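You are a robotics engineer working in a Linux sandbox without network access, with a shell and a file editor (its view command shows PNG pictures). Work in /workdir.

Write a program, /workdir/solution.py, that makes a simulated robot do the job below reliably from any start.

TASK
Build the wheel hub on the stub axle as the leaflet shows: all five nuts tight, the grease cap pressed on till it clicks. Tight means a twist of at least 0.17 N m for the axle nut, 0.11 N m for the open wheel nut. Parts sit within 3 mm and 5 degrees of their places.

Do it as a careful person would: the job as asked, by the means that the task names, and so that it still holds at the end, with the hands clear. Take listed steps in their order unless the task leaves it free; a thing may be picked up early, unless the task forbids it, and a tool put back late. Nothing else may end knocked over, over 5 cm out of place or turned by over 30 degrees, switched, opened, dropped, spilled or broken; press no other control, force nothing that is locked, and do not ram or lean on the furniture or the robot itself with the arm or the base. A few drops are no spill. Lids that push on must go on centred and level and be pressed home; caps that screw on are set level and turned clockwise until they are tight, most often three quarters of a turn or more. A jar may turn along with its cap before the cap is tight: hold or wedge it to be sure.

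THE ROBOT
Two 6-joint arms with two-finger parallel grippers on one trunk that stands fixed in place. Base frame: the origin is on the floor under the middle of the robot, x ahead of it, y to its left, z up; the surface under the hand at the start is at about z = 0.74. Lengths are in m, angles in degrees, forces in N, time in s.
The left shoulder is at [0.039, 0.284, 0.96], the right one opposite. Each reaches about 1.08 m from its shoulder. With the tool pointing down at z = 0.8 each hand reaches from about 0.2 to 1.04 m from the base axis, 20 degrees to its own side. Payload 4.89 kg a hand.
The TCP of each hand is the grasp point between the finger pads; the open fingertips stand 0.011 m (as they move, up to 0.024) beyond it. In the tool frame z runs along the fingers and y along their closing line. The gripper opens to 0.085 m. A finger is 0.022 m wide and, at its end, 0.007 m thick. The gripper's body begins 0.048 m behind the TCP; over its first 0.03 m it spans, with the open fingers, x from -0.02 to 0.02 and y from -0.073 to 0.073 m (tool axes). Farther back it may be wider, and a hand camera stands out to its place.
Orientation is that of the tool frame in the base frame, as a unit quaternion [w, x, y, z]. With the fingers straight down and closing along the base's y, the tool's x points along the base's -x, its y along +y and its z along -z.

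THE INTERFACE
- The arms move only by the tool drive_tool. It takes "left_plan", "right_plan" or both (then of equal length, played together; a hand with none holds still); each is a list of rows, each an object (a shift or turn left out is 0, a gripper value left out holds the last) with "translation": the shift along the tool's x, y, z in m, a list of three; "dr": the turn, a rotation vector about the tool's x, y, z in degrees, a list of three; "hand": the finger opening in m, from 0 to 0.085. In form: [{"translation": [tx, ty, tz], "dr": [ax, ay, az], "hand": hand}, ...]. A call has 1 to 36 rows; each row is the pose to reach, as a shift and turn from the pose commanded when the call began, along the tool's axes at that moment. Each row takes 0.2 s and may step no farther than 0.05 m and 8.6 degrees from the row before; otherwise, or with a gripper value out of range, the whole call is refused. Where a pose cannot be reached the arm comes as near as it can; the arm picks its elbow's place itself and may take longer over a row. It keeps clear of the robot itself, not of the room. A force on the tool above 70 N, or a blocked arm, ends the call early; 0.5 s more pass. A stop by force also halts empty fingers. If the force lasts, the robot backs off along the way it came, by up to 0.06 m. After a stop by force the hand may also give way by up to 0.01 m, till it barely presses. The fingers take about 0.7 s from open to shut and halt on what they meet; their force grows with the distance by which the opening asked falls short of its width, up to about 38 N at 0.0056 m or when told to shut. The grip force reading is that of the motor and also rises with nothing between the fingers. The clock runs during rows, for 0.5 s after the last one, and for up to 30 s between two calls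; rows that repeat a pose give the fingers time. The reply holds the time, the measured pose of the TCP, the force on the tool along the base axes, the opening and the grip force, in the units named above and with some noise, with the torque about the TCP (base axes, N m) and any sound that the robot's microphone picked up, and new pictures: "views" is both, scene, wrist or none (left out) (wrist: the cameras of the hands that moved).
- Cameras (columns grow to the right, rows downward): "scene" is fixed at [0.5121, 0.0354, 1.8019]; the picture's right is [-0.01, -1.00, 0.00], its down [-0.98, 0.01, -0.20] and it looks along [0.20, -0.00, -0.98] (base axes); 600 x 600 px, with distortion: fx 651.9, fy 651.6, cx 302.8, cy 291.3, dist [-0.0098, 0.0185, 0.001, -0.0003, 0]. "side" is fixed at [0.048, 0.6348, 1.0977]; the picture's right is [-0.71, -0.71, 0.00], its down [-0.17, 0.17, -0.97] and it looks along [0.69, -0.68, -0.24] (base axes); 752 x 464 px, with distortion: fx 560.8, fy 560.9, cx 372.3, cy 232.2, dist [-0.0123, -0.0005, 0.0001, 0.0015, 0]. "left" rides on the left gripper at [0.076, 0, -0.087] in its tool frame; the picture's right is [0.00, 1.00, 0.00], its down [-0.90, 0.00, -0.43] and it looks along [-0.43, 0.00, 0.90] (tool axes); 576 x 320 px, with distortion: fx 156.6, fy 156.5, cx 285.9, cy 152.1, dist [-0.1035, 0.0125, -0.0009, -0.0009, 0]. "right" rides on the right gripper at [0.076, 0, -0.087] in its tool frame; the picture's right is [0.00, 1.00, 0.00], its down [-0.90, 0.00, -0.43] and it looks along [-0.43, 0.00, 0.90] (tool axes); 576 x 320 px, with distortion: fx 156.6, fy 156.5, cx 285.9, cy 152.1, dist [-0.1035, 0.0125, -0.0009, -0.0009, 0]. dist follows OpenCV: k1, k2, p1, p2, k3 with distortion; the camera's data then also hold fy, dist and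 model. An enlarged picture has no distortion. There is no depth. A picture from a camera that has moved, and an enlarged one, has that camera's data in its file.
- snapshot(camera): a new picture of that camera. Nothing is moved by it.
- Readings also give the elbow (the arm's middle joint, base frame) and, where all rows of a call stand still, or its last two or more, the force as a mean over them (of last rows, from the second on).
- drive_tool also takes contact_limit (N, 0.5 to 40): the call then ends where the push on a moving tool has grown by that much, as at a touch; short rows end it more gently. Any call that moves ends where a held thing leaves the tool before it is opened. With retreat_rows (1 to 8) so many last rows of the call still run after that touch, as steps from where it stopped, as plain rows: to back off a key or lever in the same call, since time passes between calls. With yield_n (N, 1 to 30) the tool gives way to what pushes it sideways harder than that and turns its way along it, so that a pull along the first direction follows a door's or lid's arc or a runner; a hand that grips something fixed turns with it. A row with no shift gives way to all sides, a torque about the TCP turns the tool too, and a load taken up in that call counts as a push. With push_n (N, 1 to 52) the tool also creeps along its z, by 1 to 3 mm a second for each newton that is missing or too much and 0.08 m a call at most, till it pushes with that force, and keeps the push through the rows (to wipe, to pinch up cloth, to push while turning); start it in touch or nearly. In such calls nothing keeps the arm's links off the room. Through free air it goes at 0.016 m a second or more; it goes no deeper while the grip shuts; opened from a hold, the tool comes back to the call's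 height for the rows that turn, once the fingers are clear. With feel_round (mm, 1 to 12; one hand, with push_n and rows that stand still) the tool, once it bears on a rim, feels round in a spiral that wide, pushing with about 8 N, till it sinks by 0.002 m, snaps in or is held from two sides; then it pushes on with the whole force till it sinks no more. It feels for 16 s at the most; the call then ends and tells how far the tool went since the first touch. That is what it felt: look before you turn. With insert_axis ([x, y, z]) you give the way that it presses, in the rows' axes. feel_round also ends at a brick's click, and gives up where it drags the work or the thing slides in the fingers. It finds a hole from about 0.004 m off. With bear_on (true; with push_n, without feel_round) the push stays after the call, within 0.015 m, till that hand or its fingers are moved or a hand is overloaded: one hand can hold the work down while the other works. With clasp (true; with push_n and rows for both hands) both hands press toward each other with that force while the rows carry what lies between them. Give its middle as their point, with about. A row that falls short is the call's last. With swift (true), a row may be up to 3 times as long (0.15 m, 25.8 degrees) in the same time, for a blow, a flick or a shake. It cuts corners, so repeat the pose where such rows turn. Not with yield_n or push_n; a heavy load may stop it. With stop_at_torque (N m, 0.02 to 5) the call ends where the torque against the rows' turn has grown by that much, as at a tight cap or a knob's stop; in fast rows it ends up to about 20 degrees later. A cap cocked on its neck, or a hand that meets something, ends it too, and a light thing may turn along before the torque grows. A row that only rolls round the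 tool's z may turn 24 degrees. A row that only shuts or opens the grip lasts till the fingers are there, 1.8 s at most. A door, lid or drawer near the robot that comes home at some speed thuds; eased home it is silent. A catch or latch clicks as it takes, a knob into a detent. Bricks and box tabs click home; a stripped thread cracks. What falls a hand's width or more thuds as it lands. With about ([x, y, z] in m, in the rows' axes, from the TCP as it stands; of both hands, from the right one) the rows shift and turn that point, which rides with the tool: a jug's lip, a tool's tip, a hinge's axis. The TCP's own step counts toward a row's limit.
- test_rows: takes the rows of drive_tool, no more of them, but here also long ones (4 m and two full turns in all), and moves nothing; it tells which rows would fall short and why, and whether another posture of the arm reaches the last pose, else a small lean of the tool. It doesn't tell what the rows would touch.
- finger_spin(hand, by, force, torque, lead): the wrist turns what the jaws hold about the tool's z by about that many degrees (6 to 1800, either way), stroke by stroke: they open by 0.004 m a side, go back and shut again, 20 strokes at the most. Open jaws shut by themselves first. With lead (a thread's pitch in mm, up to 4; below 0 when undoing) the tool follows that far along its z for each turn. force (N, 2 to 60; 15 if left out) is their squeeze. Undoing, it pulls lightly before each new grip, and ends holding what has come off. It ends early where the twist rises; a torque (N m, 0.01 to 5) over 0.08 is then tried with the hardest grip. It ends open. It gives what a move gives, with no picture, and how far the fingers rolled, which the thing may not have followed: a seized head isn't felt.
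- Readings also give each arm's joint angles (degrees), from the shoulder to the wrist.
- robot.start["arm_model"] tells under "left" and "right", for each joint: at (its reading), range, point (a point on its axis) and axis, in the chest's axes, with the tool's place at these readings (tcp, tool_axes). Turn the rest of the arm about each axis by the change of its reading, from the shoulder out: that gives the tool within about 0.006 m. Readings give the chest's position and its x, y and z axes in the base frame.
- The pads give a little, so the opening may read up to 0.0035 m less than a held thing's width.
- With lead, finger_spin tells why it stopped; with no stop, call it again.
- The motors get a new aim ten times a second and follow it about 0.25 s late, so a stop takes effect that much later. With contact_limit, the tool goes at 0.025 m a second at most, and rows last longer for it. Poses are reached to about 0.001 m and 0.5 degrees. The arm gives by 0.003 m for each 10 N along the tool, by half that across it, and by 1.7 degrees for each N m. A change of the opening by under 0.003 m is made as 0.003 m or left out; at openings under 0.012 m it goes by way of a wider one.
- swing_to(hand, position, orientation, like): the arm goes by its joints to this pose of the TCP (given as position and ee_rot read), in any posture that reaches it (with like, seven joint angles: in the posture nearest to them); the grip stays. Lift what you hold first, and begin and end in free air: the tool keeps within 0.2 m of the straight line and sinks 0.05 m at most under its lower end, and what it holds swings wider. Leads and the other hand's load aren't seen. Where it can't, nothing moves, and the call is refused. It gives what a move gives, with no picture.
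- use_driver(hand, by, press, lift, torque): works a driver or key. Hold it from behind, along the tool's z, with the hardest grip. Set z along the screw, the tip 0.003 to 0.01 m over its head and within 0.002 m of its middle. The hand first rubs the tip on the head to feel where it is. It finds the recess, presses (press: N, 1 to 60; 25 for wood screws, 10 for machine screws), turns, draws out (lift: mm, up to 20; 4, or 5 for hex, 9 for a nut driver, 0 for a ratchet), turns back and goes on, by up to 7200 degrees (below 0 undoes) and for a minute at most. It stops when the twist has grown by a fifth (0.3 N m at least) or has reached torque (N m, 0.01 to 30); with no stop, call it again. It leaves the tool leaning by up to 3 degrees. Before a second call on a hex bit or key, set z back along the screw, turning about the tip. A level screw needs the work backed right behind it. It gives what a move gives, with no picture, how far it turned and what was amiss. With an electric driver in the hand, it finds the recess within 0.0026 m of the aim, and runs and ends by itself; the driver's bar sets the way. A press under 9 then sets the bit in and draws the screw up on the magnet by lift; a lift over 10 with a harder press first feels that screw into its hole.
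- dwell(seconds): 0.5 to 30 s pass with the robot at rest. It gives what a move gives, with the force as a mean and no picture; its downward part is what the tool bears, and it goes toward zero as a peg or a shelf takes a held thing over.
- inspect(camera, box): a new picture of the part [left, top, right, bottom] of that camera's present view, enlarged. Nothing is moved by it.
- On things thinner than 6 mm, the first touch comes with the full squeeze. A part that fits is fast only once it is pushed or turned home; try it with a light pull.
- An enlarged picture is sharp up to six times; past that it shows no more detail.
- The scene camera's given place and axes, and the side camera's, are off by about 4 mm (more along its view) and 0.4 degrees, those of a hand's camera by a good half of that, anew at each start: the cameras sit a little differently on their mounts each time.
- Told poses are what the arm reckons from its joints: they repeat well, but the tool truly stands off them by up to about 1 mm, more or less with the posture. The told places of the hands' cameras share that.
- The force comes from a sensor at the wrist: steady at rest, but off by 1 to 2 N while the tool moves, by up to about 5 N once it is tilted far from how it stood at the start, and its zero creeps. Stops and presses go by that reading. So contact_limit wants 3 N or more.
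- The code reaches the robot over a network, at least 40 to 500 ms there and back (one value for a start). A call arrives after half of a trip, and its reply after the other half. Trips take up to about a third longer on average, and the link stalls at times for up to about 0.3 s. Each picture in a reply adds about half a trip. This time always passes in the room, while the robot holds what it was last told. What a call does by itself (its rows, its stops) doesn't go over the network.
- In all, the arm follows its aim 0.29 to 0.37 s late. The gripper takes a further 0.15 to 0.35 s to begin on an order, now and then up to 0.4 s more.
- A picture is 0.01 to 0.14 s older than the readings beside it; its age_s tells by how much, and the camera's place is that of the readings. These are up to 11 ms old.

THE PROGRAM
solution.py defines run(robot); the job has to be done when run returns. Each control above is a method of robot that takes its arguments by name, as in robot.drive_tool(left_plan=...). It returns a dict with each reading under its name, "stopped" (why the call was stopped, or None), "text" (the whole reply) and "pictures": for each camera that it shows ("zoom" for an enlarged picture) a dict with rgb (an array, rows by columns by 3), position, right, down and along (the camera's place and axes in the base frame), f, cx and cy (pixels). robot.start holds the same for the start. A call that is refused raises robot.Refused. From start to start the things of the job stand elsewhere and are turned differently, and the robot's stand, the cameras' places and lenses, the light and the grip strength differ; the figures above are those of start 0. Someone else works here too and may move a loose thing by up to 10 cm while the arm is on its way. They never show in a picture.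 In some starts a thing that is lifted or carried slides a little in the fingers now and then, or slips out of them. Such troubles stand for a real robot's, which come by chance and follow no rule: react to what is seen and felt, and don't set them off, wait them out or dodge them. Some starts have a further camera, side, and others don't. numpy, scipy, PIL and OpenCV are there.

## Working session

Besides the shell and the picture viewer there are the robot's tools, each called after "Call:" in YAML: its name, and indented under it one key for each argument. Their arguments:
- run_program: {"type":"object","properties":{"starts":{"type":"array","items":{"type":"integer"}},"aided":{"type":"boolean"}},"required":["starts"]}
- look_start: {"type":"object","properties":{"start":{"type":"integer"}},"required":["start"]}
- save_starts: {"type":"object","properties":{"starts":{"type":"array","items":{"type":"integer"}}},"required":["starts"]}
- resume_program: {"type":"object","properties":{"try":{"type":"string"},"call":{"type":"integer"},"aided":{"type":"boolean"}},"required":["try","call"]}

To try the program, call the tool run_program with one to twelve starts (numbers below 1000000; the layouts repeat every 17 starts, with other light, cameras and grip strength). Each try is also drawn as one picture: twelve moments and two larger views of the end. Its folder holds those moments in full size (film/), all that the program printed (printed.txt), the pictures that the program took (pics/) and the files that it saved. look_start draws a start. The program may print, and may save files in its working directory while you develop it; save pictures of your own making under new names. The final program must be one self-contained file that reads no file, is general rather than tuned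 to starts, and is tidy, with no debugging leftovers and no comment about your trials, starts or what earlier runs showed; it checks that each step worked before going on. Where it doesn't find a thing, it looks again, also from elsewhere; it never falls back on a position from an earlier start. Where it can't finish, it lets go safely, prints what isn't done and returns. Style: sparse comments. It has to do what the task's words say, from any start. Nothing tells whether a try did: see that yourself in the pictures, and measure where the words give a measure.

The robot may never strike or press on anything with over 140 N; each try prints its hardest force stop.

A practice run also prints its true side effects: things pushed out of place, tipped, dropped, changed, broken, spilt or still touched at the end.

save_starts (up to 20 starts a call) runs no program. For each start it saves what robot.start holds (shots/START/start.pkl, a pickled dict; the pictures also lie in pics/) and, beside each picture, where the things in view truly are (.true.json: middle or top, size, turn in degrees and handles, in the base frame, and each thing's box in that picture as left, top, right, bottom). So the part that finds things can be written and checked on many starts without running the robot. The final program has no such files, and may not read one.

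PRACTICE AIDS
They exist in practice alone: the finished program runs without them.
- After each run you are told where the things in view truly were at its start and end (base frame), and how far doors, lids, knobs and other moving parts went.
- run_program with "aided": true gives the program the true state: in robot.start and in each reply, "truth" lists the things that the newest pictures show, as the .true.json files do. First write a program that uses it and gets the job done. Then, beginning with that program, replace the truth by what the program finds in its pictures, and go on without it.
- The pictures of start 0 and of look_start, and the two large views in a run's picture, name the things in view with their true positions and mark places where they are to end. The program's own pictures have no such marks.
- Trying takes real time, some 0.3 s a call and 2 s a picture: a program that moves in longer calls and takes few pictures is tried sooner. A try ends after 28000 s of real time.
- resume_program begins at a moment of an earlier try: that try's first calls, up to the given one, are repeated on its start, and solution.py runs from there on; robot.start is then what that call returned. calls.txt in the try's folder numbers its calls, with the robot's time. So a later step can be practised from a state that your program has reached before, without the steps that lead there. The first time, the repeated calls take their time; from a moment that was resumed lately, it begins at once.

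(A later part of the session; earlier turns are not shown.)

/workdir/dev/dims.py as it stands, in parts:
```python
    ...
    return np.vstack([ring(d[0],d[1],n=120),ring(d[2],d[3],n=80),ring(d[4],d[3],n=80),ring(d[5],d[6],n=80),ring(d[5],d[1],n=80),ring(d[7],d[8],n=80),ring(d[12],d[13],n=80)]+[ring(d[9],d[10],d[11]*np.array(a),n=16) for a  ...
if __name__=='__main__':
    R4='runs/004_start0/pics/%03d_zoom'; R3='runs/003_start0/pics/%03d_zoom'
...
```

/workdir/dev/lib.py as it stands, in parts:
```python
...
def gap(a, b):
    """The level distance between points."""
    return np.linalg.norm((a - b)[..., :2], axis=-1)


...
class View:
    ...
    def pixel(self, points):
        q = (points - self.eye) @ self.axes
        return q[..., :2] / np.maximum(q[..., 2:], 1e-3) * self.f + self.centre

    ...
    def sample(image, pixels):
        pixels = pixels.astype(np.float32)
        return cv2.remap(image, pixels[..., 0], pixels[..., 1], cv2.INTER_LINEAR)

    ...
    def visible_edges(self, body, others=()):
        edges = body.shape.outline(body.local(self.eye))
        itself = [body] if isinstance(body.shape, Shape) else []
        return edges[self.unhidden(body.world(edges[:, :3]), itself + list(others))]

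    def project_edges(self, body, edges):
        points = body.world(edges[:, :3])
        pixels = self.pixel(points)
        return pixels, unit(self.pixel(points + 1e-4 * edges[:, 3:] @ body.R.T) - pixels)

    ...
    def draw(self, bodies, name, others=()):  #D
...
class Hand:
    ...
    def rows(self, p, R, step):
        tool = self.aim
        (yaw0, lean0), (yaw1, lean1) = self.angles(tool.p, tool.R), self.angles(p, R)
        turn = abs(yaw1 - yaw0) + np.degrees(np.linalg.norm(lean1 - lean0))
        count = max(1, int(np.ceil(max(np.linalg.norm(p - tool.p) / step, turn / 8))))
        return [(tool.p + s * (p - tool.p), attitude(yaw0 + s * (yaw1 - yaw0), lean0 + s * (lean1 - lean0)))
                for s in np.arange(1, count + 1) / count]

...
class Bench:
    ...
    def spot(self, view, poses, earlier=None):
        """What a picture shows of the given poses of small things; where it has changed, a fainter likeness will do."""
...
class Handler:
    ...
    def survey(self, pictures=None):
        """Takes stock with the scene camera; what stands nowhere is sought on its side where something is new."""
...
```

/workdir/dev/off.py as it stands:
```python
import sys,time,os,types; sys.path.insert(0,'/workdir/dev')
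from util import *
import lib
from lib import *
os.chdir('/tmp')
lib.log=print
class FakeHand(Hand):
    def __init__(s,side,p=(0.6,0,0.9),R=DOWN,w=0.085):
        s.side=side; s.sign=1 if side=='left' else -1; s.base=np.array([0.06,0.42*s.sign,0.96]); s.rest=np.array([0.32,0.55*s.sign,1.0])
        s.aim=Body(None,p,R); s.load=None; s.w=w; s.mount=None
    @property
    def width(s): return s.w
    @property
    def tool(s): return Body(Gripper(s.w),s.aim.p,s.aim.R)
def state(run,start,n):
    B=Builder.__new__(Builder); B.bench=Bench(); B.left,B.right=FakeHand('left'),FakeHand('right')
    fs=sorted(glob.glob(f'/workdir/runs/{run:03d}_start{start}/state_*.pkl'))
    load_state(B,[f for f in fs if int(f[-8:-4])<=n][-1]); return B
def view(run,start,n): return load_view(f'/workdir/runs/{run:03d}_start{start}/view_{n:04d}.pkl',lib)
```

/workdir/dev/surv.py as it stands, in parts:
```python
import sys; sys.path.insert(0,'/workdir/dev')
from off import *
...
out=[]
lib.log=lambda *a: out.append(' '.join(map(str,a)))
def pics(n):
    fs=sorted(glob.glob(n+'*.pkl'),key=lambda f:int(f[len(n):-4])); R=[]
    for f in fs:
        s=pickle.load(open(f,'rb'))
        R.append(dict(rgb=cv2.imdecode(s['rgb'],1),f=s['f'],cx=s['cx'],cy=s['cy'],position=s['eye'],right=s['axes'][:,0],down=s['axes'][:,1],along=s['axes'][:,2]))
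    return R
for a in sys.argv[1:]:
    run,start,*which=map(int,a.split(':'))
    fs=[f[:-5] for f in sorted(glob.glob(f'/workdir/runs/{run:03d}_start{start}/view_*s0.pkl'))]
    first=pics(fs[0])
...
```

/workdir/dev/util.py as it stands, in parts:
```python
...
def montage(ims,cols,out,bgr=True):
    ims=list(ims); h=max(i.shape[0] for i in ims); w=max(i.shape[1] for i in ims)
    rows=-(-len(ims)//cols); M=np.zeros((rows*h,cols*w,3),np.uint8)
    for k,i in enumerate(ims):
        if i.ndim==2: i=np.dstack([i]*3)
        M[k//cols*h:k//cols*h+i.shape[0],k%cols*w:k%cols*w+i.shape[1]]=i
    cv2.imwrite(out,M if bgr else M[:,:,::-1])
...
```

```bash
cd /workdir; cat > /tmp/t9.py <<'EOF'
import sys,re; sys.path.insert(0,'/workdir/dev')
from off import *
lib.keep=lambda *a:None; lib.log=lambda *a:None
exec(open('/workdir/dev/surv.py').read().split('lib.log=')[1].split('\n',1)[1].split('for a in')[0])
def agree(v,b,others):
    e=v.visible_edges(b,others); px,t=v.project_edges(b,e)
    w=np.c_[t[:,1]**2-t[:,0]**2,-2*t[:,0]*t[:,1]]
    return float((v.sample(v.directions,px[None])[0]*w).sum(1).mean())
def case(run,s,tag):
    d=f'/workdir/runs/{run:03d}_start{s}'
    fs=[f[:-5] for f in sorted(glob.glob(d+'/view_*s0.pkl'))]
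    sts=[(int(f[-8:-4]),pickle.load(open(f,'rb'))['tag']) for f in sorted(glob.glob(d+'/state_*.pkl'))]
    n0=tag if isinstance(tag,int) else [n for n,t in sts if t==tag][0]
    n=[f for f in fs if int(f.split('view_')[1][:4])>n0][0]
    B=state(run,s,n0); B.scene_error=np.zeros(3); B.first_tiles=pics(fs[0])[1:]
    b=B.bench; spot=b.spot; rows=[]
    def spy(v,poses,earlier=None):
        r=spot(v,poses,earlier); rows.extend((x,agree(v,x,b.fixtures),v) for x in r); return r
    b.spot=spy; B.survey(pics(n)); ims=[]; done=[]
    for x,a,v in sorted(rows,key=lambda r:-r[0].match):
        if x.shape is PEG or any(y.shape is x.shape and gap(x.middle,y.middle)<.006 for y in done): continue
        if any(gap(x.middle,y.middle)<.01 and y.match>.8 for y in done): continue
        done.append(x)
        im=v.draw([x],'x',b.fixtures); u=v.pixel(x.middle).astype(int)
        im=cv2.resize(cv2.copyMakeBorder(im,60,60,60,60,0)[max(0,u[1]):u[1]+120,max(0,u[0]):u[0]+120],(150,150))
        cv2.putText(im,f'{x.shape.name[:2]}{"T" if x.tilt>20 else ""} {x.match:.2f} {a:.2f}',(1,13),0,.5,(0,0,255),2); ims.append(im)
    return (ims+[ims[0]*0]*24)[:24]
if __name__=='__main__':
    ims=[]
    for a in sys.argv[2:]:
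        r,s,t=a.split(':'); ims+=case(int(r),int(s),int(t) if t.isdigit() else t)
    montage(ims,12,sys.argv[1])
EOF
python3 /tmp/t9.py /tmp/b1.png "19:3:get out" "19:7:again" & python3 /tmp/t9.py /tmp/b2.png "19:5:get out" "19:5:again"; wait; python3 -c "
import cv2,numpy as np; cv2.imwrite('/tmp/a.png',np.vstack([cv2.imread('/tmp/b1.png'),cv2.imread('/tmp/b2.png')]))"
```

```text
(no output)
```

View /tmp/a.png

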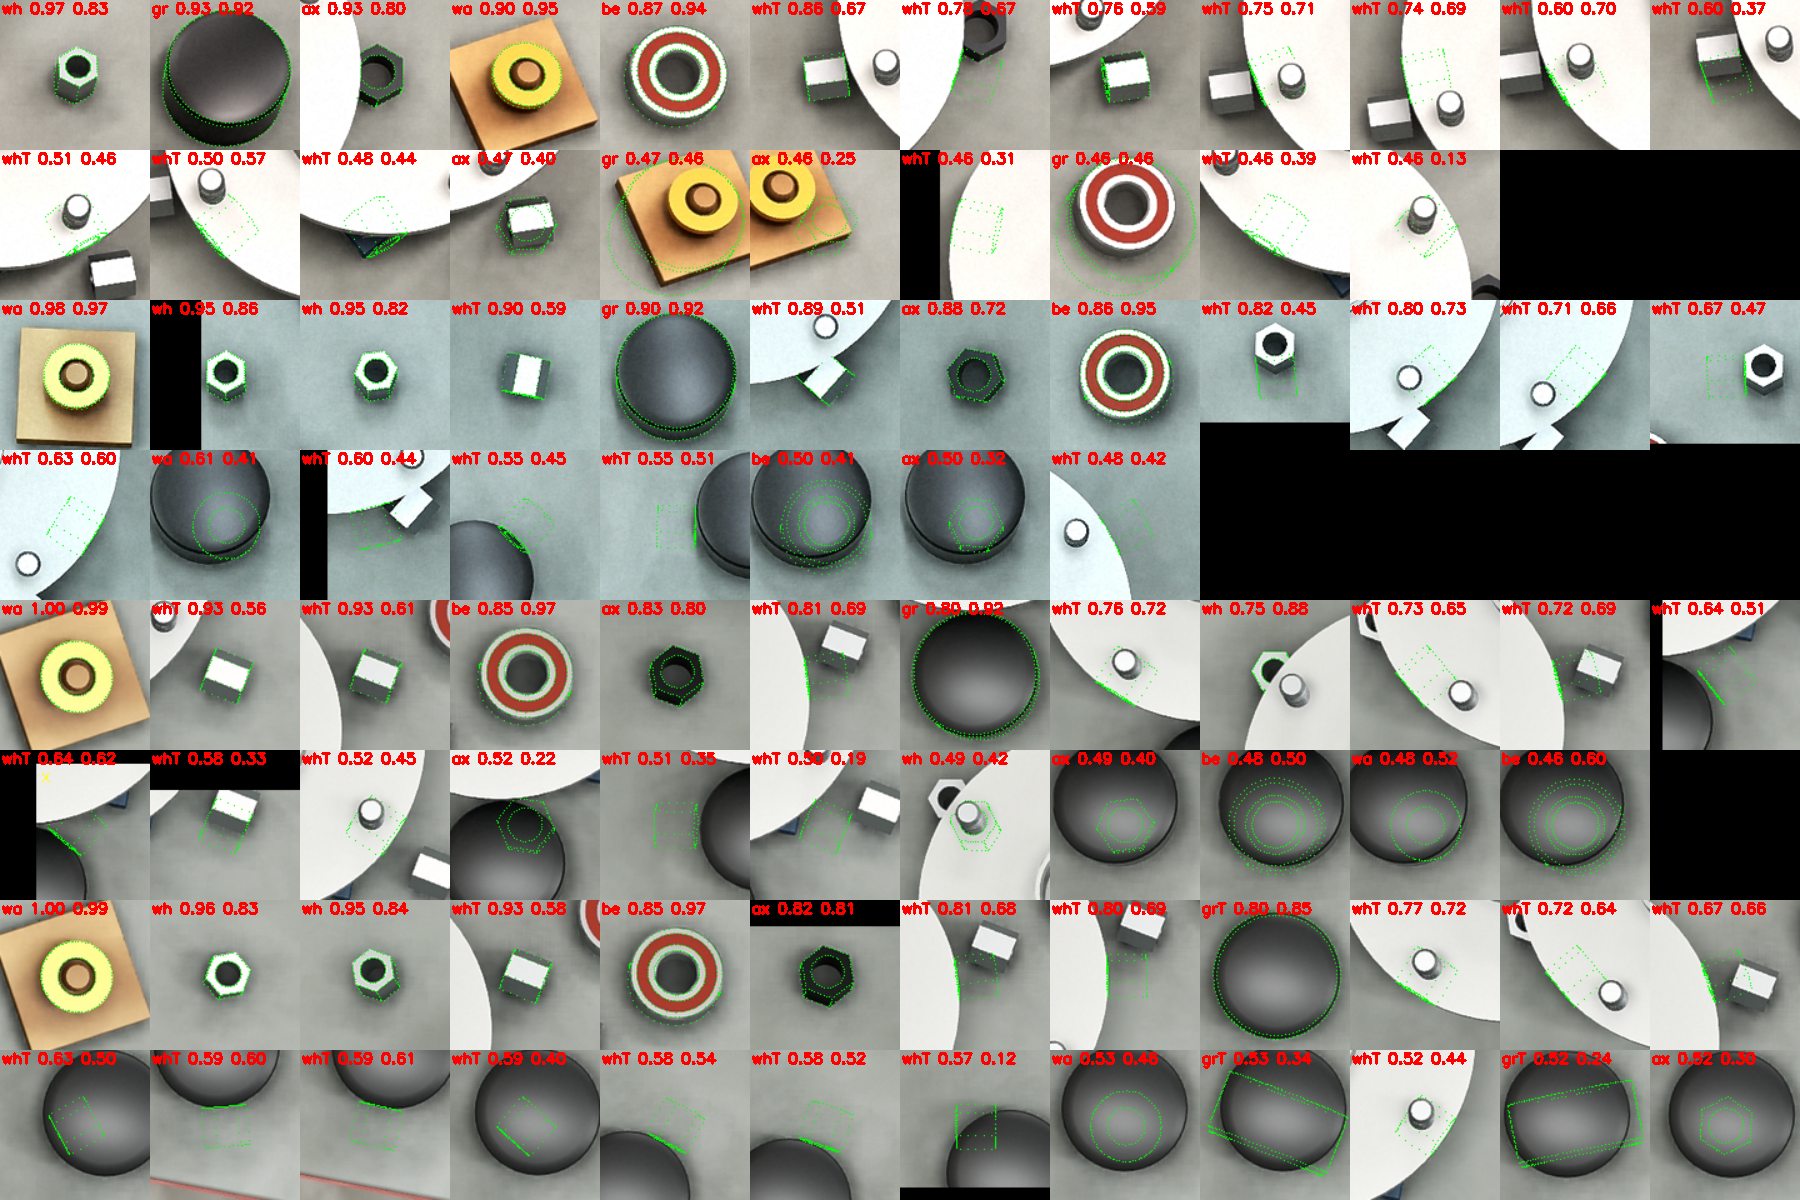

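```bash
cd /workdir && ls && wc -l src/*.py && cat dev/build.py && cat src/a_shapes.py
```

```text
dev
pics
runs
shots
solution.py
src
src_old1
src_old2
src_old3
src_old4
start0
  284 src/a_shapes.py
  223 src/b_vision.py
  203 src/c_hand.py
  204 src/d_bench.py
   40 src/dbg.py
  254 src/e_job.py
  244 src/f_build.py
 1452 total
import sys,glob,re
final='final' in sys.argv[1:]
extra=[a for a in sys.argv[1:] if a.endswith('.py')]
out=''
for f in sorted(glob.glob('/workdir/src/[a-z]_*.py')):
    out+=open(f).read()
if final:
    out='\n'.join(l for l in out.split('\n') if not l.rstrip().endswith('#D'))
    out=re.sub(r'\n{4,}','\n\n\n',out); out=re.sub(r'\n\n\n(?= )','\n\n',out).rstrip()+'\n'
else:
    out+=open('/workdir/src/dbg.py').read()
    open('/workdir/dev/lib.py','w').write(out)
    for e in extra: out+='\n\n'+open(e).read()
if 'lib' not in sys.argv[1:]: open('/workdir/solution.py','w').write(out)
compile(out,'solution.py','exec')
"""Builds the trailer hub on its stub axle: the left hand assembles, the right one fetches far parts."""
from itertools import chain, product

import cv2
import numpy as np
from scipy.spatial.transform import Rotation

MM = 1e-3
UP = np.array([0.0, 0.0, 1.0])
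DOWN = np.diag([-1.0, 1.0, -1.0])


def unit(v):
    return v / np.maximum(np.linalg.norm(v, axis=-1, keepdims=True), 1e-12)


def turned(rotvec):
    return Rotation.from_rotvec(rotvec).as_matrix()


def rotvec_of(R):
    return Rotation.from_matrix(R).as_rotvec()


def about_z(degrees):
    return turned(np.radians(degrees) * UP)


def bearing_of(v):
    return np.degrees(np.arctan2(v[1], v[0]))


def wrapped(angle, period=360):
    return (angle + period / 2) % period - period / 2


def swing(a, b):
    """The shortest rotation vector that takes direction a to direction b."""
    axis = np.cross(a, b)
    return unit(axis) * np.arctan2(np.linalg.norm(axis), a @ b)


def angle_between(a, b):
    return np.degrees(np.arccos(np.clip(a @ b, -1, 1)))


def gap(a, b):
    """The level distance between points."""
    return np.linalg.norm((a - b)[..., :2], axis=-1)


# Shapes are given in mm, from the middle of their underside. An edge row is a point and its direction.

def ring(radius, z, at=(0, 0), count=None):
    count = count or int(np.clip(4 * radius, 20, 100))
    a = np.arange(count) * 2 * np.pi / count
    c, s = np.cos(a), np.sin(a)
    return np.c_[(at[0] + radius * c) * MM, (at[1] + radius * s) * MM, np.full(count, z * MM), -s, c, 0 * a]


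def line(a, b, count):
    a, b = np.array(a, float), np.array(b, float)
    return np.c_[np.linspace(a, b, count) * MM, np.tile(unit(b - a), (count, 1))]


def polygon(sides, flat, z, count, at=(0, 0), turn=0):
    half = 0.8 * flat * np.tan(np.pi / sides)
    side = line((flat, -half, z), (flat, half, z), count)
    turns = [about_z(turn + 360 * k / sides) for k in range(sides)]
    return np.vstack([np.c_[side[:, :3] @ R.T + np.r_[at, 0] * MM, side[:, 3:] @ R.T] for R in turns])


def hexagon_edges(flat, bore, height):
    corners = [about_z(30 + 60 * k) @ [flat / np.cos(np.pi / 6), 0, 0] for k in range(6)]
    uprights = [line(c + 2 * UP, c + (height - 2) * UP, 5) for c in corners]
    return [polygon(6, flat, height, 8), polygon(6, flat, 0, 5), ring(bore, height, count=36)] + uprights


class Shape:
    """Edges to match in pictures, and tubes (bore, radius, bottom, top, x, y) that hide and obstruct."""

    def __init__(self, name, edges, tubes, walls=(), sides=0, period=0, grip=(0, 0), reversible=True):
        self.name, self.sides, self.period, self.reversible = name, sides, period, reversible
        self.width, self.grip_height = np.array(grip) * MM
        self.edges = np.vstack(edges)
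        self.tubes = np.array([tuple(t) + (0, 0)[:6 - len(t)] for t in tubes]) * MM
        self.walls = [tuple(w) + (0, 0)[:5 - len(w)] for w in walls]
        self.height = self.tubes[:, 3].max()
        self.radius = np.hypot(*self.edges[:, :2].T).max()

    def outline(self, eye):
        """All edges, with the outlines of round walls (radius, bottom, top, x, y) as seen from eye."""
        rows, side_on = [self.edges], abs(unit(eye)[2]) < 0.4
        for radius, low, high, x, y in self.walls:
            sight = eye[:2] / MM - (x, y)
            spread = np.degrees(np.arccos(min(1, radius / max(np.hypot(*sight), 1e-6))))
            for sign in (-1, 1):
                foot = about_z(bearing_of(sight) + sign * spread) @ [radius, 0, 0] + (x, y, 0)
                rows.append(line(foot + low * UP, foot + high * UP, 30 if side_on else 12))
        return np.vstack(rows)

    def distance(self, points):
        """Roughly how far the points lie outside the shape; below 0 inside."""
        z, distances = points[..., 2], []
        for bore, radius, low, high, x, y in self.tubes:
            flat = points[..., :2] - (x, y)
            r = outer = np.hypot(flat[..., 0], flat[..., 1])
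            if self.sides:
                a = np.arange(self.sides) * 2 * np.pi / self.sides
                outer = (flat @ [np.cos(a), np.sin(a)]).max(-1)
            distances.append(np.max([bore - r if bore else outer - radius, outer - radius, low - z, z - high], 0))
        return np.min(distances, 0)

    def contains(self, points):
        inside = (np.abs(points) < (self.radius, self.radius, self.height)).all(-1)
        inside[inside] = self.distance(points[inside]) < -1e-4
        return inside


class Easel(Shape):
    """A card that leans back over its foot."""

    def __init__(self, name, length, depth, height, lean):
        self.size, self.lean = np.array([depth / 2, length / 2, height]) * MM, np.radians(lean)
        top = height * np.tan(self.lean) - depth / 2
        corners = [(-depth / 2, length / 2, 0), (-depth / 2, -length / 2, 0),
                   (top, -length / 2, height), (top, length / 2, height)]
        super().__init__(name, [line(corners[k - 1], corners[k], 40) for k in range(4)], [(0, 0, 0, height)])

    def distance(self, points):
        front = points[..., 2] * np.sin(self.lean) - (points[..., 0] + self.size[0]) * np.cos(self.lean)
        return np.maximum(front, (np.abs(points) - self.size).max(-1))


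STUDS = [(70, 0), (0, 70), (-70, 0), (0, -70)]
BOLTS = [(x, y) for x in (-50.2, 50.2) for y in (-50.2, 50.2)]
RIM = ring(84.15, 0, (-70, 0), 400)

LEAFLET = Easel('leaflet', 420, 193, 265, 29.3)
PEG = Shape('peg', [polygon(4, 29.8, 8, 16), polygon(4, 29.8, 0, 16), ring(6, 23)],
            [(0, 29.8, 0, 8), (0, 11, 0, 17), (0, 5, 0, 23)], sides=4, period=90)
PLATE = Shape('plate', [polygon(4, 59.5, 9.8, 15)], [(0, 60, 0, 9.8)] + [(0, 5, 0, 13.4) + at for at in BOLTS],
              sides=4)
AXLE = Shape('stub axle',
             [ring(6.45, 108.6, count=40), ring(30, 15.8), ring(21, 30.8), ring(14, 40), PLATE.edges]
             + [polygon(6, 4.85, 13.45, 3, at, 30) for at in BOLTS],
             [(0, 30, 0, 15.8), (0, 21, 0, 30.8), (0, 14, 0, 40), (0, 10.2, 0, 88), (0, 8.1, 0, 106.5),
              (0, 6.4, 0, 108.6)], period=180)
BEARING = Shape('bearing',
                [ring(r, z, count=60) for r in (11.25, 14.2, 20, 22.5) for z in (0, 14)]
                + [ring(23.5, 1, count=40)],
                [(10, 23.5, 1, 13), (11.2, 22.5, 0, 14)], walls=[(23.5, 2, 12)], grip=(47, 7))
SPACER = Shape('spacer', [ring(14, 22), ring(11.25, 22), ring(14, 0), ring(11.25, 0)],
               [(11.2, 14, 0, 22), (10.2, 14, 1, 21)], walls=[(14, 2, 20)], grip=(28, 8))
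HUB = Shape('hub',
            [ring(84.15, 22.3), ring(26.73, 52, count=50), ring(24.75, 52, count=70), ring(28.9, 44, count=50),
             ring(28.9, 22.3, count=50), ring(18.84, 35.7)] + [ring(4.44, 44.8, at) for at in STUDS],
            [(18.8, 84.1, 15, 22.3), (18.8, 28.9, 0, 35.7), (23.6, 28.9, 0, 44), (23.6, 26.7, 0, 50.7),
             (24.7, 26.7, 0, 52)] + [(0, 5.7, 22, 43) + at for at in STUDS],
            walls=[(5.8, 24, 42) + at for at in STUDS], period=90, grip=(58, 30), reversible=False)
STUD = Shape('stud', [ring(4.44, 22.5, count=30), ring(5.8, 0, count=30), RIM[RIM[:, 0] > 0.009]],
             [(0, 5.7, 0, 21), (0, 4.4, 0, 22.5)], walls=[(5.8, 2, 20)])
WASHER = Shape('washer', [ring(17.05, 3.5), ring(9.1, 3.5), ring(17.05, 0, count=40)], [(9, 17.05, 0, 3.5)],
               grip=(34, -1))
AXLE_NUT = Shape('axle nut', hexagon_edges(12, 8.3, 14), [(8.3, 12, 0, 14)], sides=6, period=60, grip=(24, 4))
CAP = Shape('grease cap', [ring(28.9, 29.5), ring(30, 27.4), ring(30, 0), ring(28.3, 0)],
            [(26.8, 30, 0, 27.4), (0, 28.7, 27, 29.5), (0, 18, 27, 32)], walls=[(30, 2, 25)], grip=(60, 12),
            reversible=False)
WHEEL_NUT = Shape('wheel nut', hexagon_edges(9.5, 6.3, 19), [(6.3, 9.5, 0, 19)], sides=6, period=60, grip=(19, 9))


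def fingertip(opening):
    """How far the fingertips stand beyond the TCP."""
    return np.interp(opening, np.array([19, 28, 38, 47, 60, 73, 85]) * MM,
                     np.array([24.2, 23.7, 22.7, 21.4, 18.9, 15.4, 11]) * MM)


class Gripper:
    """The gripper at one opening, as boxes (x, x, y, y, z, z) in the tool frame, mirrored in y."""

    radius = height = 0.08

    def __init__(self, opening):
        self.opening = opening
        self.half, self.tip = w, tip = opening / 2 / MM, fingertip(opening) / MM
        self.boxes = np.array([(-11.2, 11.2, w - 0.5, w + 7, tip - 38, tip),
                               (-7.5, 7.5, w, w + 14, tip - 38, tip - 6),
                               (-18, 18, w - 3, w + 26, tip - 55, tip - 37),
                               (-18, 18, 0, 55 + 0.43 * w, -80, tip - 52),
                               (-40, 45, 0, 45, -240, -72),
                               (40, 100, 0, 20, -125, -74)]) * MM

    def contains(self, points):
        inside = np.abs(points[..., 0]) < 0.018
        p = points[inside]
        p[:, 1] = np.abs(p[:, 1])
        inside[inside] = np.any([((p > box[::2]) & (p < box[1::2])).all(-1) for box in self.boxes[:4]], 0)
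        return inside

    def outline(self, eye):
        rows, tip = [], self.tip - 0.3
        for s in (-1, 1):
            y = s * self.half
            rows += [line((-5, y, tip), (5, y, tip), 14),
                     line((-11.17, y, tip - 7), (-11.17, y, tip - 33), 24),
                     line((11.1, y + s * 6.26, tip - 5), (11.1, y + s * 6.26, tip - 12), 10),
                     line((10.1, y + s * 2, tip - 2.6), (10.1, y + s * 5.5, tip - 2.6), 10)]
        return np.vstack(rows)

    def surface(self):
        grids = []
        for box in self.boxes:
            spacing = 0.008 if box[4] > -0.05 else 0.014
            axes = [np.linspace(a, b, 2 + int((b - a) / spacing)) for a, b in box.reshape(3, 2)]
            grid = np.stack(np.meshgrid(*axes), -1).reshape(-1, 3)
            grids.append(grid[((grid == box[::2]) | (grid == box[1::2])).any(1)])
        half = np.vstack(grids)
        return np.vstack([half, half * (1, -1, 1)])


class Body:
    """A shape at a pose; match tells how well a picture bore that pose out."""

    def __init__(self, shape, p, R=None, match=0.0):
        self.shape, self.match = shape, match
        self.p, self.R = np.array(p, float), np.eye(3) if R is None else R

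    def world(self, points):
        return np.asarray(points) @ self.R.T + self.p

    def local(self, points):
        return (points - self.p) @ self.R

    def relative_to(self, frame):
        return Body(self.shape, frame.local(self.p), frame.R.T @ self.R, self.match)

    def carried_by(self, frame):
        return Body(self.shape, frame.world(self.p), frame.R @ self.R, self.match)

    def distance(self, points):
        return self.shape.distance(self.local(points))

    def shifted(self, by):
        return Body(self.shape, self.p + by, self.R, self.match)

    def turned(self, R):
        """The body turned about its middle."""
        return Body(self.shape, self.middle + R @ (self.p - self.middle), R @ self.R, self.match)

    def resting_on(self, place):
        """The body as it is turned, with its middle over the place and its lowest edge at that height."""
        return self.shifted(place - np.r_[self.middle[:2], self.lowest])

    @property
    def lowest(self):
        _, radius, low, high, x, y = self.shape.tubes.T
        centres = [self.world(np.c_[x, y, z])[:, 2] for z in (low, high)]
        rims = np.min(centres) if self.shape.sides else np.min(centres - radius * np.hypot(*self.R[2, :2]))
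        return min(rims, self.world(self.shape.edges[:, :3])[:, 2].min())

    @property
    def highest(self):
        return 2 * self.middle[2] - self.lowest

    @property
    def middle(self):
        return self.world(UP * self.shape.height / 2)

    @property
    def yaw(self):
        return bearing_of(self.R[:, 0])

    @property
    def axis(self):
        """The direction that has to point up."""
        return self.R[:, 2] * (-1 if self.shape.reversible and self.R[2, 2] < 0 else 1)

    @property
    def tilt(self):
        return angle_between(self.axis, UP)

    def __repr__(self):  #D
        lean = np.degrees(swing(UP, self.R[:, 2] * np.sign(self.R[2, 2])))[:2]  #D
        return f'<{getattr(self.shape, "name", "tool")} {np.round(self.p * 1000, 1)} yaw {self.yaw:.1f} lean {lean.round(1)} m {self.match:.2f}>'  #D
```

```bash
cd /workdir && cat src/b_vision.py
```

```text
class View:
    """An undistorted picture with its camera's pose, and the matching of shapes to its edges."""

    def __init__(self, picture, eye, axes, blockers=()):
        self.rgb, self.eye, self.axes, self.blockers = picture['rgb'], eye, axes, list(blockers)
        self.f, self.centre = picture['f'], np.array([picture['cx'], picture['cy']])
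        self.image = cv2.GaussianBlur(np.sqrt(self.rgb.astype(np.float32) + 12) * 20, (0, 0), 0.9)
        gx, gy = (cv2.Sobel(self.image, cv2.CV_32F, dx, 1 - dx, scale=0.25) for dx in (1, 0))
        power = (gx * gx + gy * gy).sum(2)
        self.grain = max(1.5, float(np.sqrt(np.median(power))))
        self.directions = (np.dstack([(gx * gx - gy * gy).sum(2), (2 * gx * gy).sum(2)])
                           / (power + (4 * self.grain) ** 2)[..., None])

    def pixel(self, points):
        q = (points - self.eye) @ self.axes
        return q[..., :2] / np.maximum(q[..., 2:], 1e-3) * self.f + self.centre

    def ray(self, pixels):
        flat = (pixels - self.centre) / self.f
        return np.concatenate([flat, np.ones_like(flat[..., :1])], -1) @ self.axes.T

    def at_height(self, pixels, z):
        rays = self.ray(np.asarray(pixels, float))
        return self.eye + rays * (z - self.eye[2]) / rays[..., 2:]

    def shows(self, points, border=3):
        pixels = self.pixel(points)
        return ((pixels > border) & (pixels < np.array(self.rgb.shape[1::-1]) - 1 - border)).all(-1)

    def metres_per_pixel(self, point):
        return (point - self.eye) @ self.axes[:, 2] / self.f

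    @staticmethod
    def sample(image, pixels):
        pixels = pixels.astype(np.float32)
        return cv2.remap(image, pixels[..., 0], pixels[..., 1], cv2.INTER_LINEAR)

    def unhidden(self, points, bodies):
        clear, sights = self.shows(points), unit(self.eye - points)
        for body in list(bodies) + self.blockers:
            size = np.hypot(body.shape.radius, body.shape.height)
            near = clear & (np.linalg.norm(np.cross(body.p - points, sights), axis=1) < size)
            if near.any():
                far = np.linalg.norm(body.p - points[near], axis=1).max() + size
                steps = np.geomspace(6e-4, min(far, 0.33), 40 if far < 0.1 else 56)[:, None]
                rays = body.local(points[near])[:, None] + steps * (sights[near] @ body.R)[:, None]
                clear[near] = ~body.shape.contains(rays).any(1)
        return clear

    def visible_edges(self, body, others=()):
        edges = body.shape.outline(body.local(self.eye))
        itself = [body] if isinstance(body.shape, Shape) else []
        return edges[self.unhidden(body.world(edges[:, :3]), itself + list(others))]

    def project_edges(self, body, edges):
        points = body.world(edges[:, :3])
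        pixels = self.pixel(points)
        return pixels, unit(self.pixel(points + 1e-4 * edges[:, 3:] @ body.R.T) - pixels)

    def search(self, poses, shifts, step, others=(), count=1):
        """The best few of the given poses under the given shifts, by how the picture's edges run."""
        blur = max(1.0, 0.6 * step / self.metres_per_pixel(poses[0].p))
        field = cv2.GaussianBlur(self.directions, (0, 0), blur)
        scores = np.zeros((len(poses), len(shifts)))
        moves = (shifts @ self.axes).astype(np.float32)
        for i, body in enumerate(poses):
            edges = self.visible_edges(body, others)
            if len(edges) < 20:
                continue
            edges = edges[::1 + len(edges) // (260 if len(shifts) * len(poses) < 30000 else 110)]
            _, t = self.project_edges(body, edges)
            wanted = np.c_[t[:, 1] ** 2 - t[:, 0] ** 2, -2 * t[:, 0] * t[:, 1]]
            wanted = np.float32((wanted - wanted.mean(0)) / max(0.6, np.sqrt(wanted.var(0).sum()))).ravel()
            points = ((body.world(edges[:, :3]) - self.eye) @ self.axes).astype(np.float32)
            for k in range(0, len(shifts), 4000):
                x, y, z = (points[:, j] + moves[k:k + 4000, j, None] for j in range(3))
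                scale = np.float32(self.f) / np.maximum(z, 1e-3)
                seen = cv2.remap(field, x * scale + float(self.centre[0]), y * scale + float(self.centre[1]),
                                 cv2.INTER_LINEAR)
                scores[i, k:k + 4000] = seen.reshape(len(x), -1) @ wanted / len(edges)
        which, scores, best = scores.argmax(0), scores.max(0), []
        while len(best) < count and (not best or scores.max() > 0.12):
            k = np.argmax(scores)
            body = poses[which[k]]
            best.append(Body(body.shape, body.p + shifts[k], body.R, scores[k]))
            scores[np.linalg.norm(shifts - shifts[k], axis=1) < 0.01] = 0
        return best

    def busy(self, points, radius, earlier=None):
        """Which of the points have edges near them, or new ones since an earlier picture."""
        size = 1 + 2 * int(radius / self.metres_per_pixel(points[len(points) // 2]))
        edges = np.linalg.norm(self.directions, axis=2)
        if earlier:
            edges = np.float32((edges > 0.6) & (np.linalg.norm(self.directions - earlier.directions, axis=2) > 0.6))
        density = cv2.blur(edges, (size, size))
        least = 1.4 * MM / radius if earlier else np.clip(1.5 * np.median(density), 0.08, 0.2)
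        u, v = np.clip(self.pixel(points), 0, np.array(density.shape[::-1]) - 1).astype(int).T
        return self.shows(points) & (density[v, u] > least)

    def edge_planes(self, body, edges, reach):
        """For each edge point, the plane through the eye and the picture's edge beside it."""
        pixels, t = self.project_edges(body, edges)
        normal = np.c_[t[:, 1], -t[:, 0]]
        k = np.arange(-reach - 2, reach + 3)
        across = pixels[:, None] + k[:, None] * normal[:, None]
        profile = np.mean([self.sample(self.image, across + d * t[:, None]) for d in (-1.5, 0, 1.5)], 0)
        slope = np.linalg.norm(profile[:, 2:] - profile[:, :-2], axis=2)
        before, here, after, k = slope[:, :-2], slope[:, 1:-1], slope[:, 2:], k[2:-2]
        peaks = (here > before) & (here >= after) & (here > 2.5 * self.grain)
        i = np.arange(len(edges)), np.argmax(peaks * np.sqrt(here) * np.exp(-(k / reach) ** 2), 1)
        bend = np.minimum(before[i] - 2 * here[i] + after[i], -1e-6)
        hits = pixels + (k[i[1]] + np.clip((before[i] - after[i]) / bend / 2, -0.5, 0.5))[:, None] * normal
        return unit(np.cross(self.ray(hits), self.ray(hits + t))), peaks[i]

    def fit(self, body, shift_spread, turn_spread, others=(), reaches=(6, 4, 3, 2, 2)):
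        """Refines a pose; the spreads (m, degrees, by base axis) say how far it may be off."""
        start, body = body, Body(body.shape, body.p, body.R)
        stiffness = 4 / np.r_[np.ones(3) * shift_spread, np.radians(np.ones(3) * turn_spread)] ** 2
        scale = self.metres_per_pixel(body.p)
        for reach in reaches:
            edges = self.visible_edges(body, others)
            if len(edges) < 20:
                return Body(body.shape, body.p, body.R)
            planes, found = self.edge_planes(body, edges, reach)
            for _ in range(4):
                arms = edges[:, :3] @ body.R.T
                error = ((arms + body.p - self.eye) * planes).sum(1) / scale
                J = np.c_[planes, np.cross(arms, planes)] / scale
                weight = found / (1 + (4 * error / reach) ** 2)
                strayed = np.r_[body.p - start.p, rotvec_of(body.R @ start.R.T)]
                step = -np.linalg.solve(J.T @ (J * weight[:, None]) + np.diag(stiffness),
                                        J.T @ (weight * error) + stiffness * strayed)
                body.p, body.R = body.p + step[:3], turned(step[3:]) @ body.R
            body.match = float(np.mean(found & (np.abs(error) < 1.2)))
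        return body

    def refine(self, body, margin, span, others=(), height_spread=0.002, lean_spread=0.3):
        """Searches closely round a pose, and fits the best one."""
        step = max(0.6 * MM, margin / 15, self.metres_per_pixel(body.p))
        poses = yaws(body, min(span, body.shape.period), np.degrees(1.5 * step / body.shape.radius))
        best = self.search(poses, lattice(step, margin, margin), step, others)[0]
        return self.fit(best, (0.003, 0.003, height_spread), (lean_spread, lean_spread, 8), others)

    def draw(self, bodies, name, others=()):  #D
        im = self.rgb[:, :, ::-1].copy()  #D
        for b in bodies:  #D
            for u in self.pixel(b.world(self.visible_edges(b, others)[:, :3])):  #D
                im[int(round(u[1])), int(round(u[0]))] = (0, 255, 0)  #D
        cv2.putText(im, name, (3, 14), 0, 0.5, (0, 255, 255), 1)  #D
        cv2.imwrite(f'dbg_{name}.jpg', im, [1, 92])  #D
        return im  #D


def lattice(step, x, y, z=0.0):
    axes = [np.arange(-round(r / step), round(r / step) + 1) * step for r in (x, y, z)]
    return np.stack(np.meshgrid(*axes), -1).reshape(-1, 3)


def yaws(body, span, step):
    """The body, and its like at other turns about its axis."""
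    count = max(1, round(span / np.clip(step, 1.5, 8)))
    return [Body(body.shape, body.p, body.R @ about_z(span * ((k + 0.5) / count - 0.5))) for k in range(count)]


def standing(shape):
    return yaws(Body(shape, np.zeros(3)), shape.period, 8)


def lying(shape):
    """The ways in which a part lies on its side after a fall."""
    body = Body(shape, np.zeros(3), turned((0, np.pi / 2, 0)))
    turns = range(0, 180 if shape.reversible else 360, 10) if shape not in (HUB, WASHER) else ()
    return [body.turned(about_z(a)).resting_on(np.zeros(3)) for a in turns]


def upside_down(shape):
    return [Body(shape, np.zeros(3), DOWN).resting_on(np.zeros(3))] if shape is CAP else []


def leaning(shape):
    """The ways in which a part stands with one side on something else."""
    return [body.turned(turned(about_z(a) @ [np.radians(lean), 0, 0])).resting_on(np.zeros(3))
            for body in standing(shape)[::3] for lean in (12, 25) for a in range(0, 360, 30)]


def camera_axes(picture):
    u, _, vt = np.linalg.svd(np.array([picture['right'], picture['down'], picture['along']]).T)
    return u @ vt


def raw_pixels(lens, eye, axes, points):
    """Where points lie in a camera's own, distorted picture."""
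    q = (points - eye) @ axes
    flat = q[:, :2] / np.maximum(q[:, 2:], 1e-3)
    r2 = np.minimum((flat ** 2).sum(1, keepdims=True), 6)
    k1, k2 = lens.get('dist', (0, 0))[:2]
    return flat * (1 + k1 * r2 + k2 * r2 ** 2) * lens['f'] + (lens['cx'], lens['cy'])


def box_round(lens, pixels):
    """A box of the picture's proportions round the pixels, enlarging six times at most."""
    size = np.array(lens['rgb'].shape[1::-1], float)
    low, high = pixels.min(0), pixels.max(0)
    half = size * np.clip(((high - low) / size).max(), 1 / 6, 1) / 2
    middle = np.clip((low + high) / 2, half, size - half)
    return [int(round(v)) for v in np.r_[middle - half, middle + half]]


def tile_boxes(lens, pixels):
    """Overlapping boxes that show all the pixels three times enlarged."""
    size = np.array(lens['rgb'].shape[1::-1], float)
    pixels = pixels[((pixels > 0) & (pixels < size)).all(1)]
    if not len(pixels):
        return []
    span, high = size / 3, pixels.max(0)
    low = np.minimum(pixels.min(0), size - span)
    counts = np.maximum(1, np.ceil((high - low - span) / (0.75 * span)) + 1).astype(int)
    lefts, tops = (np.linspace(low[i], max(low[i], high[i] - span[i]), counts[i]) for i in (0, 1))
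    corners = [np.array([u, v]) for u in lefts for v in tops]
    return [[int(v) for v in np.r_[c, c + span]] for c in corners
            if (np.abs(pixels - c - span / 2) < 0.4 * span).all(1).any()]
```

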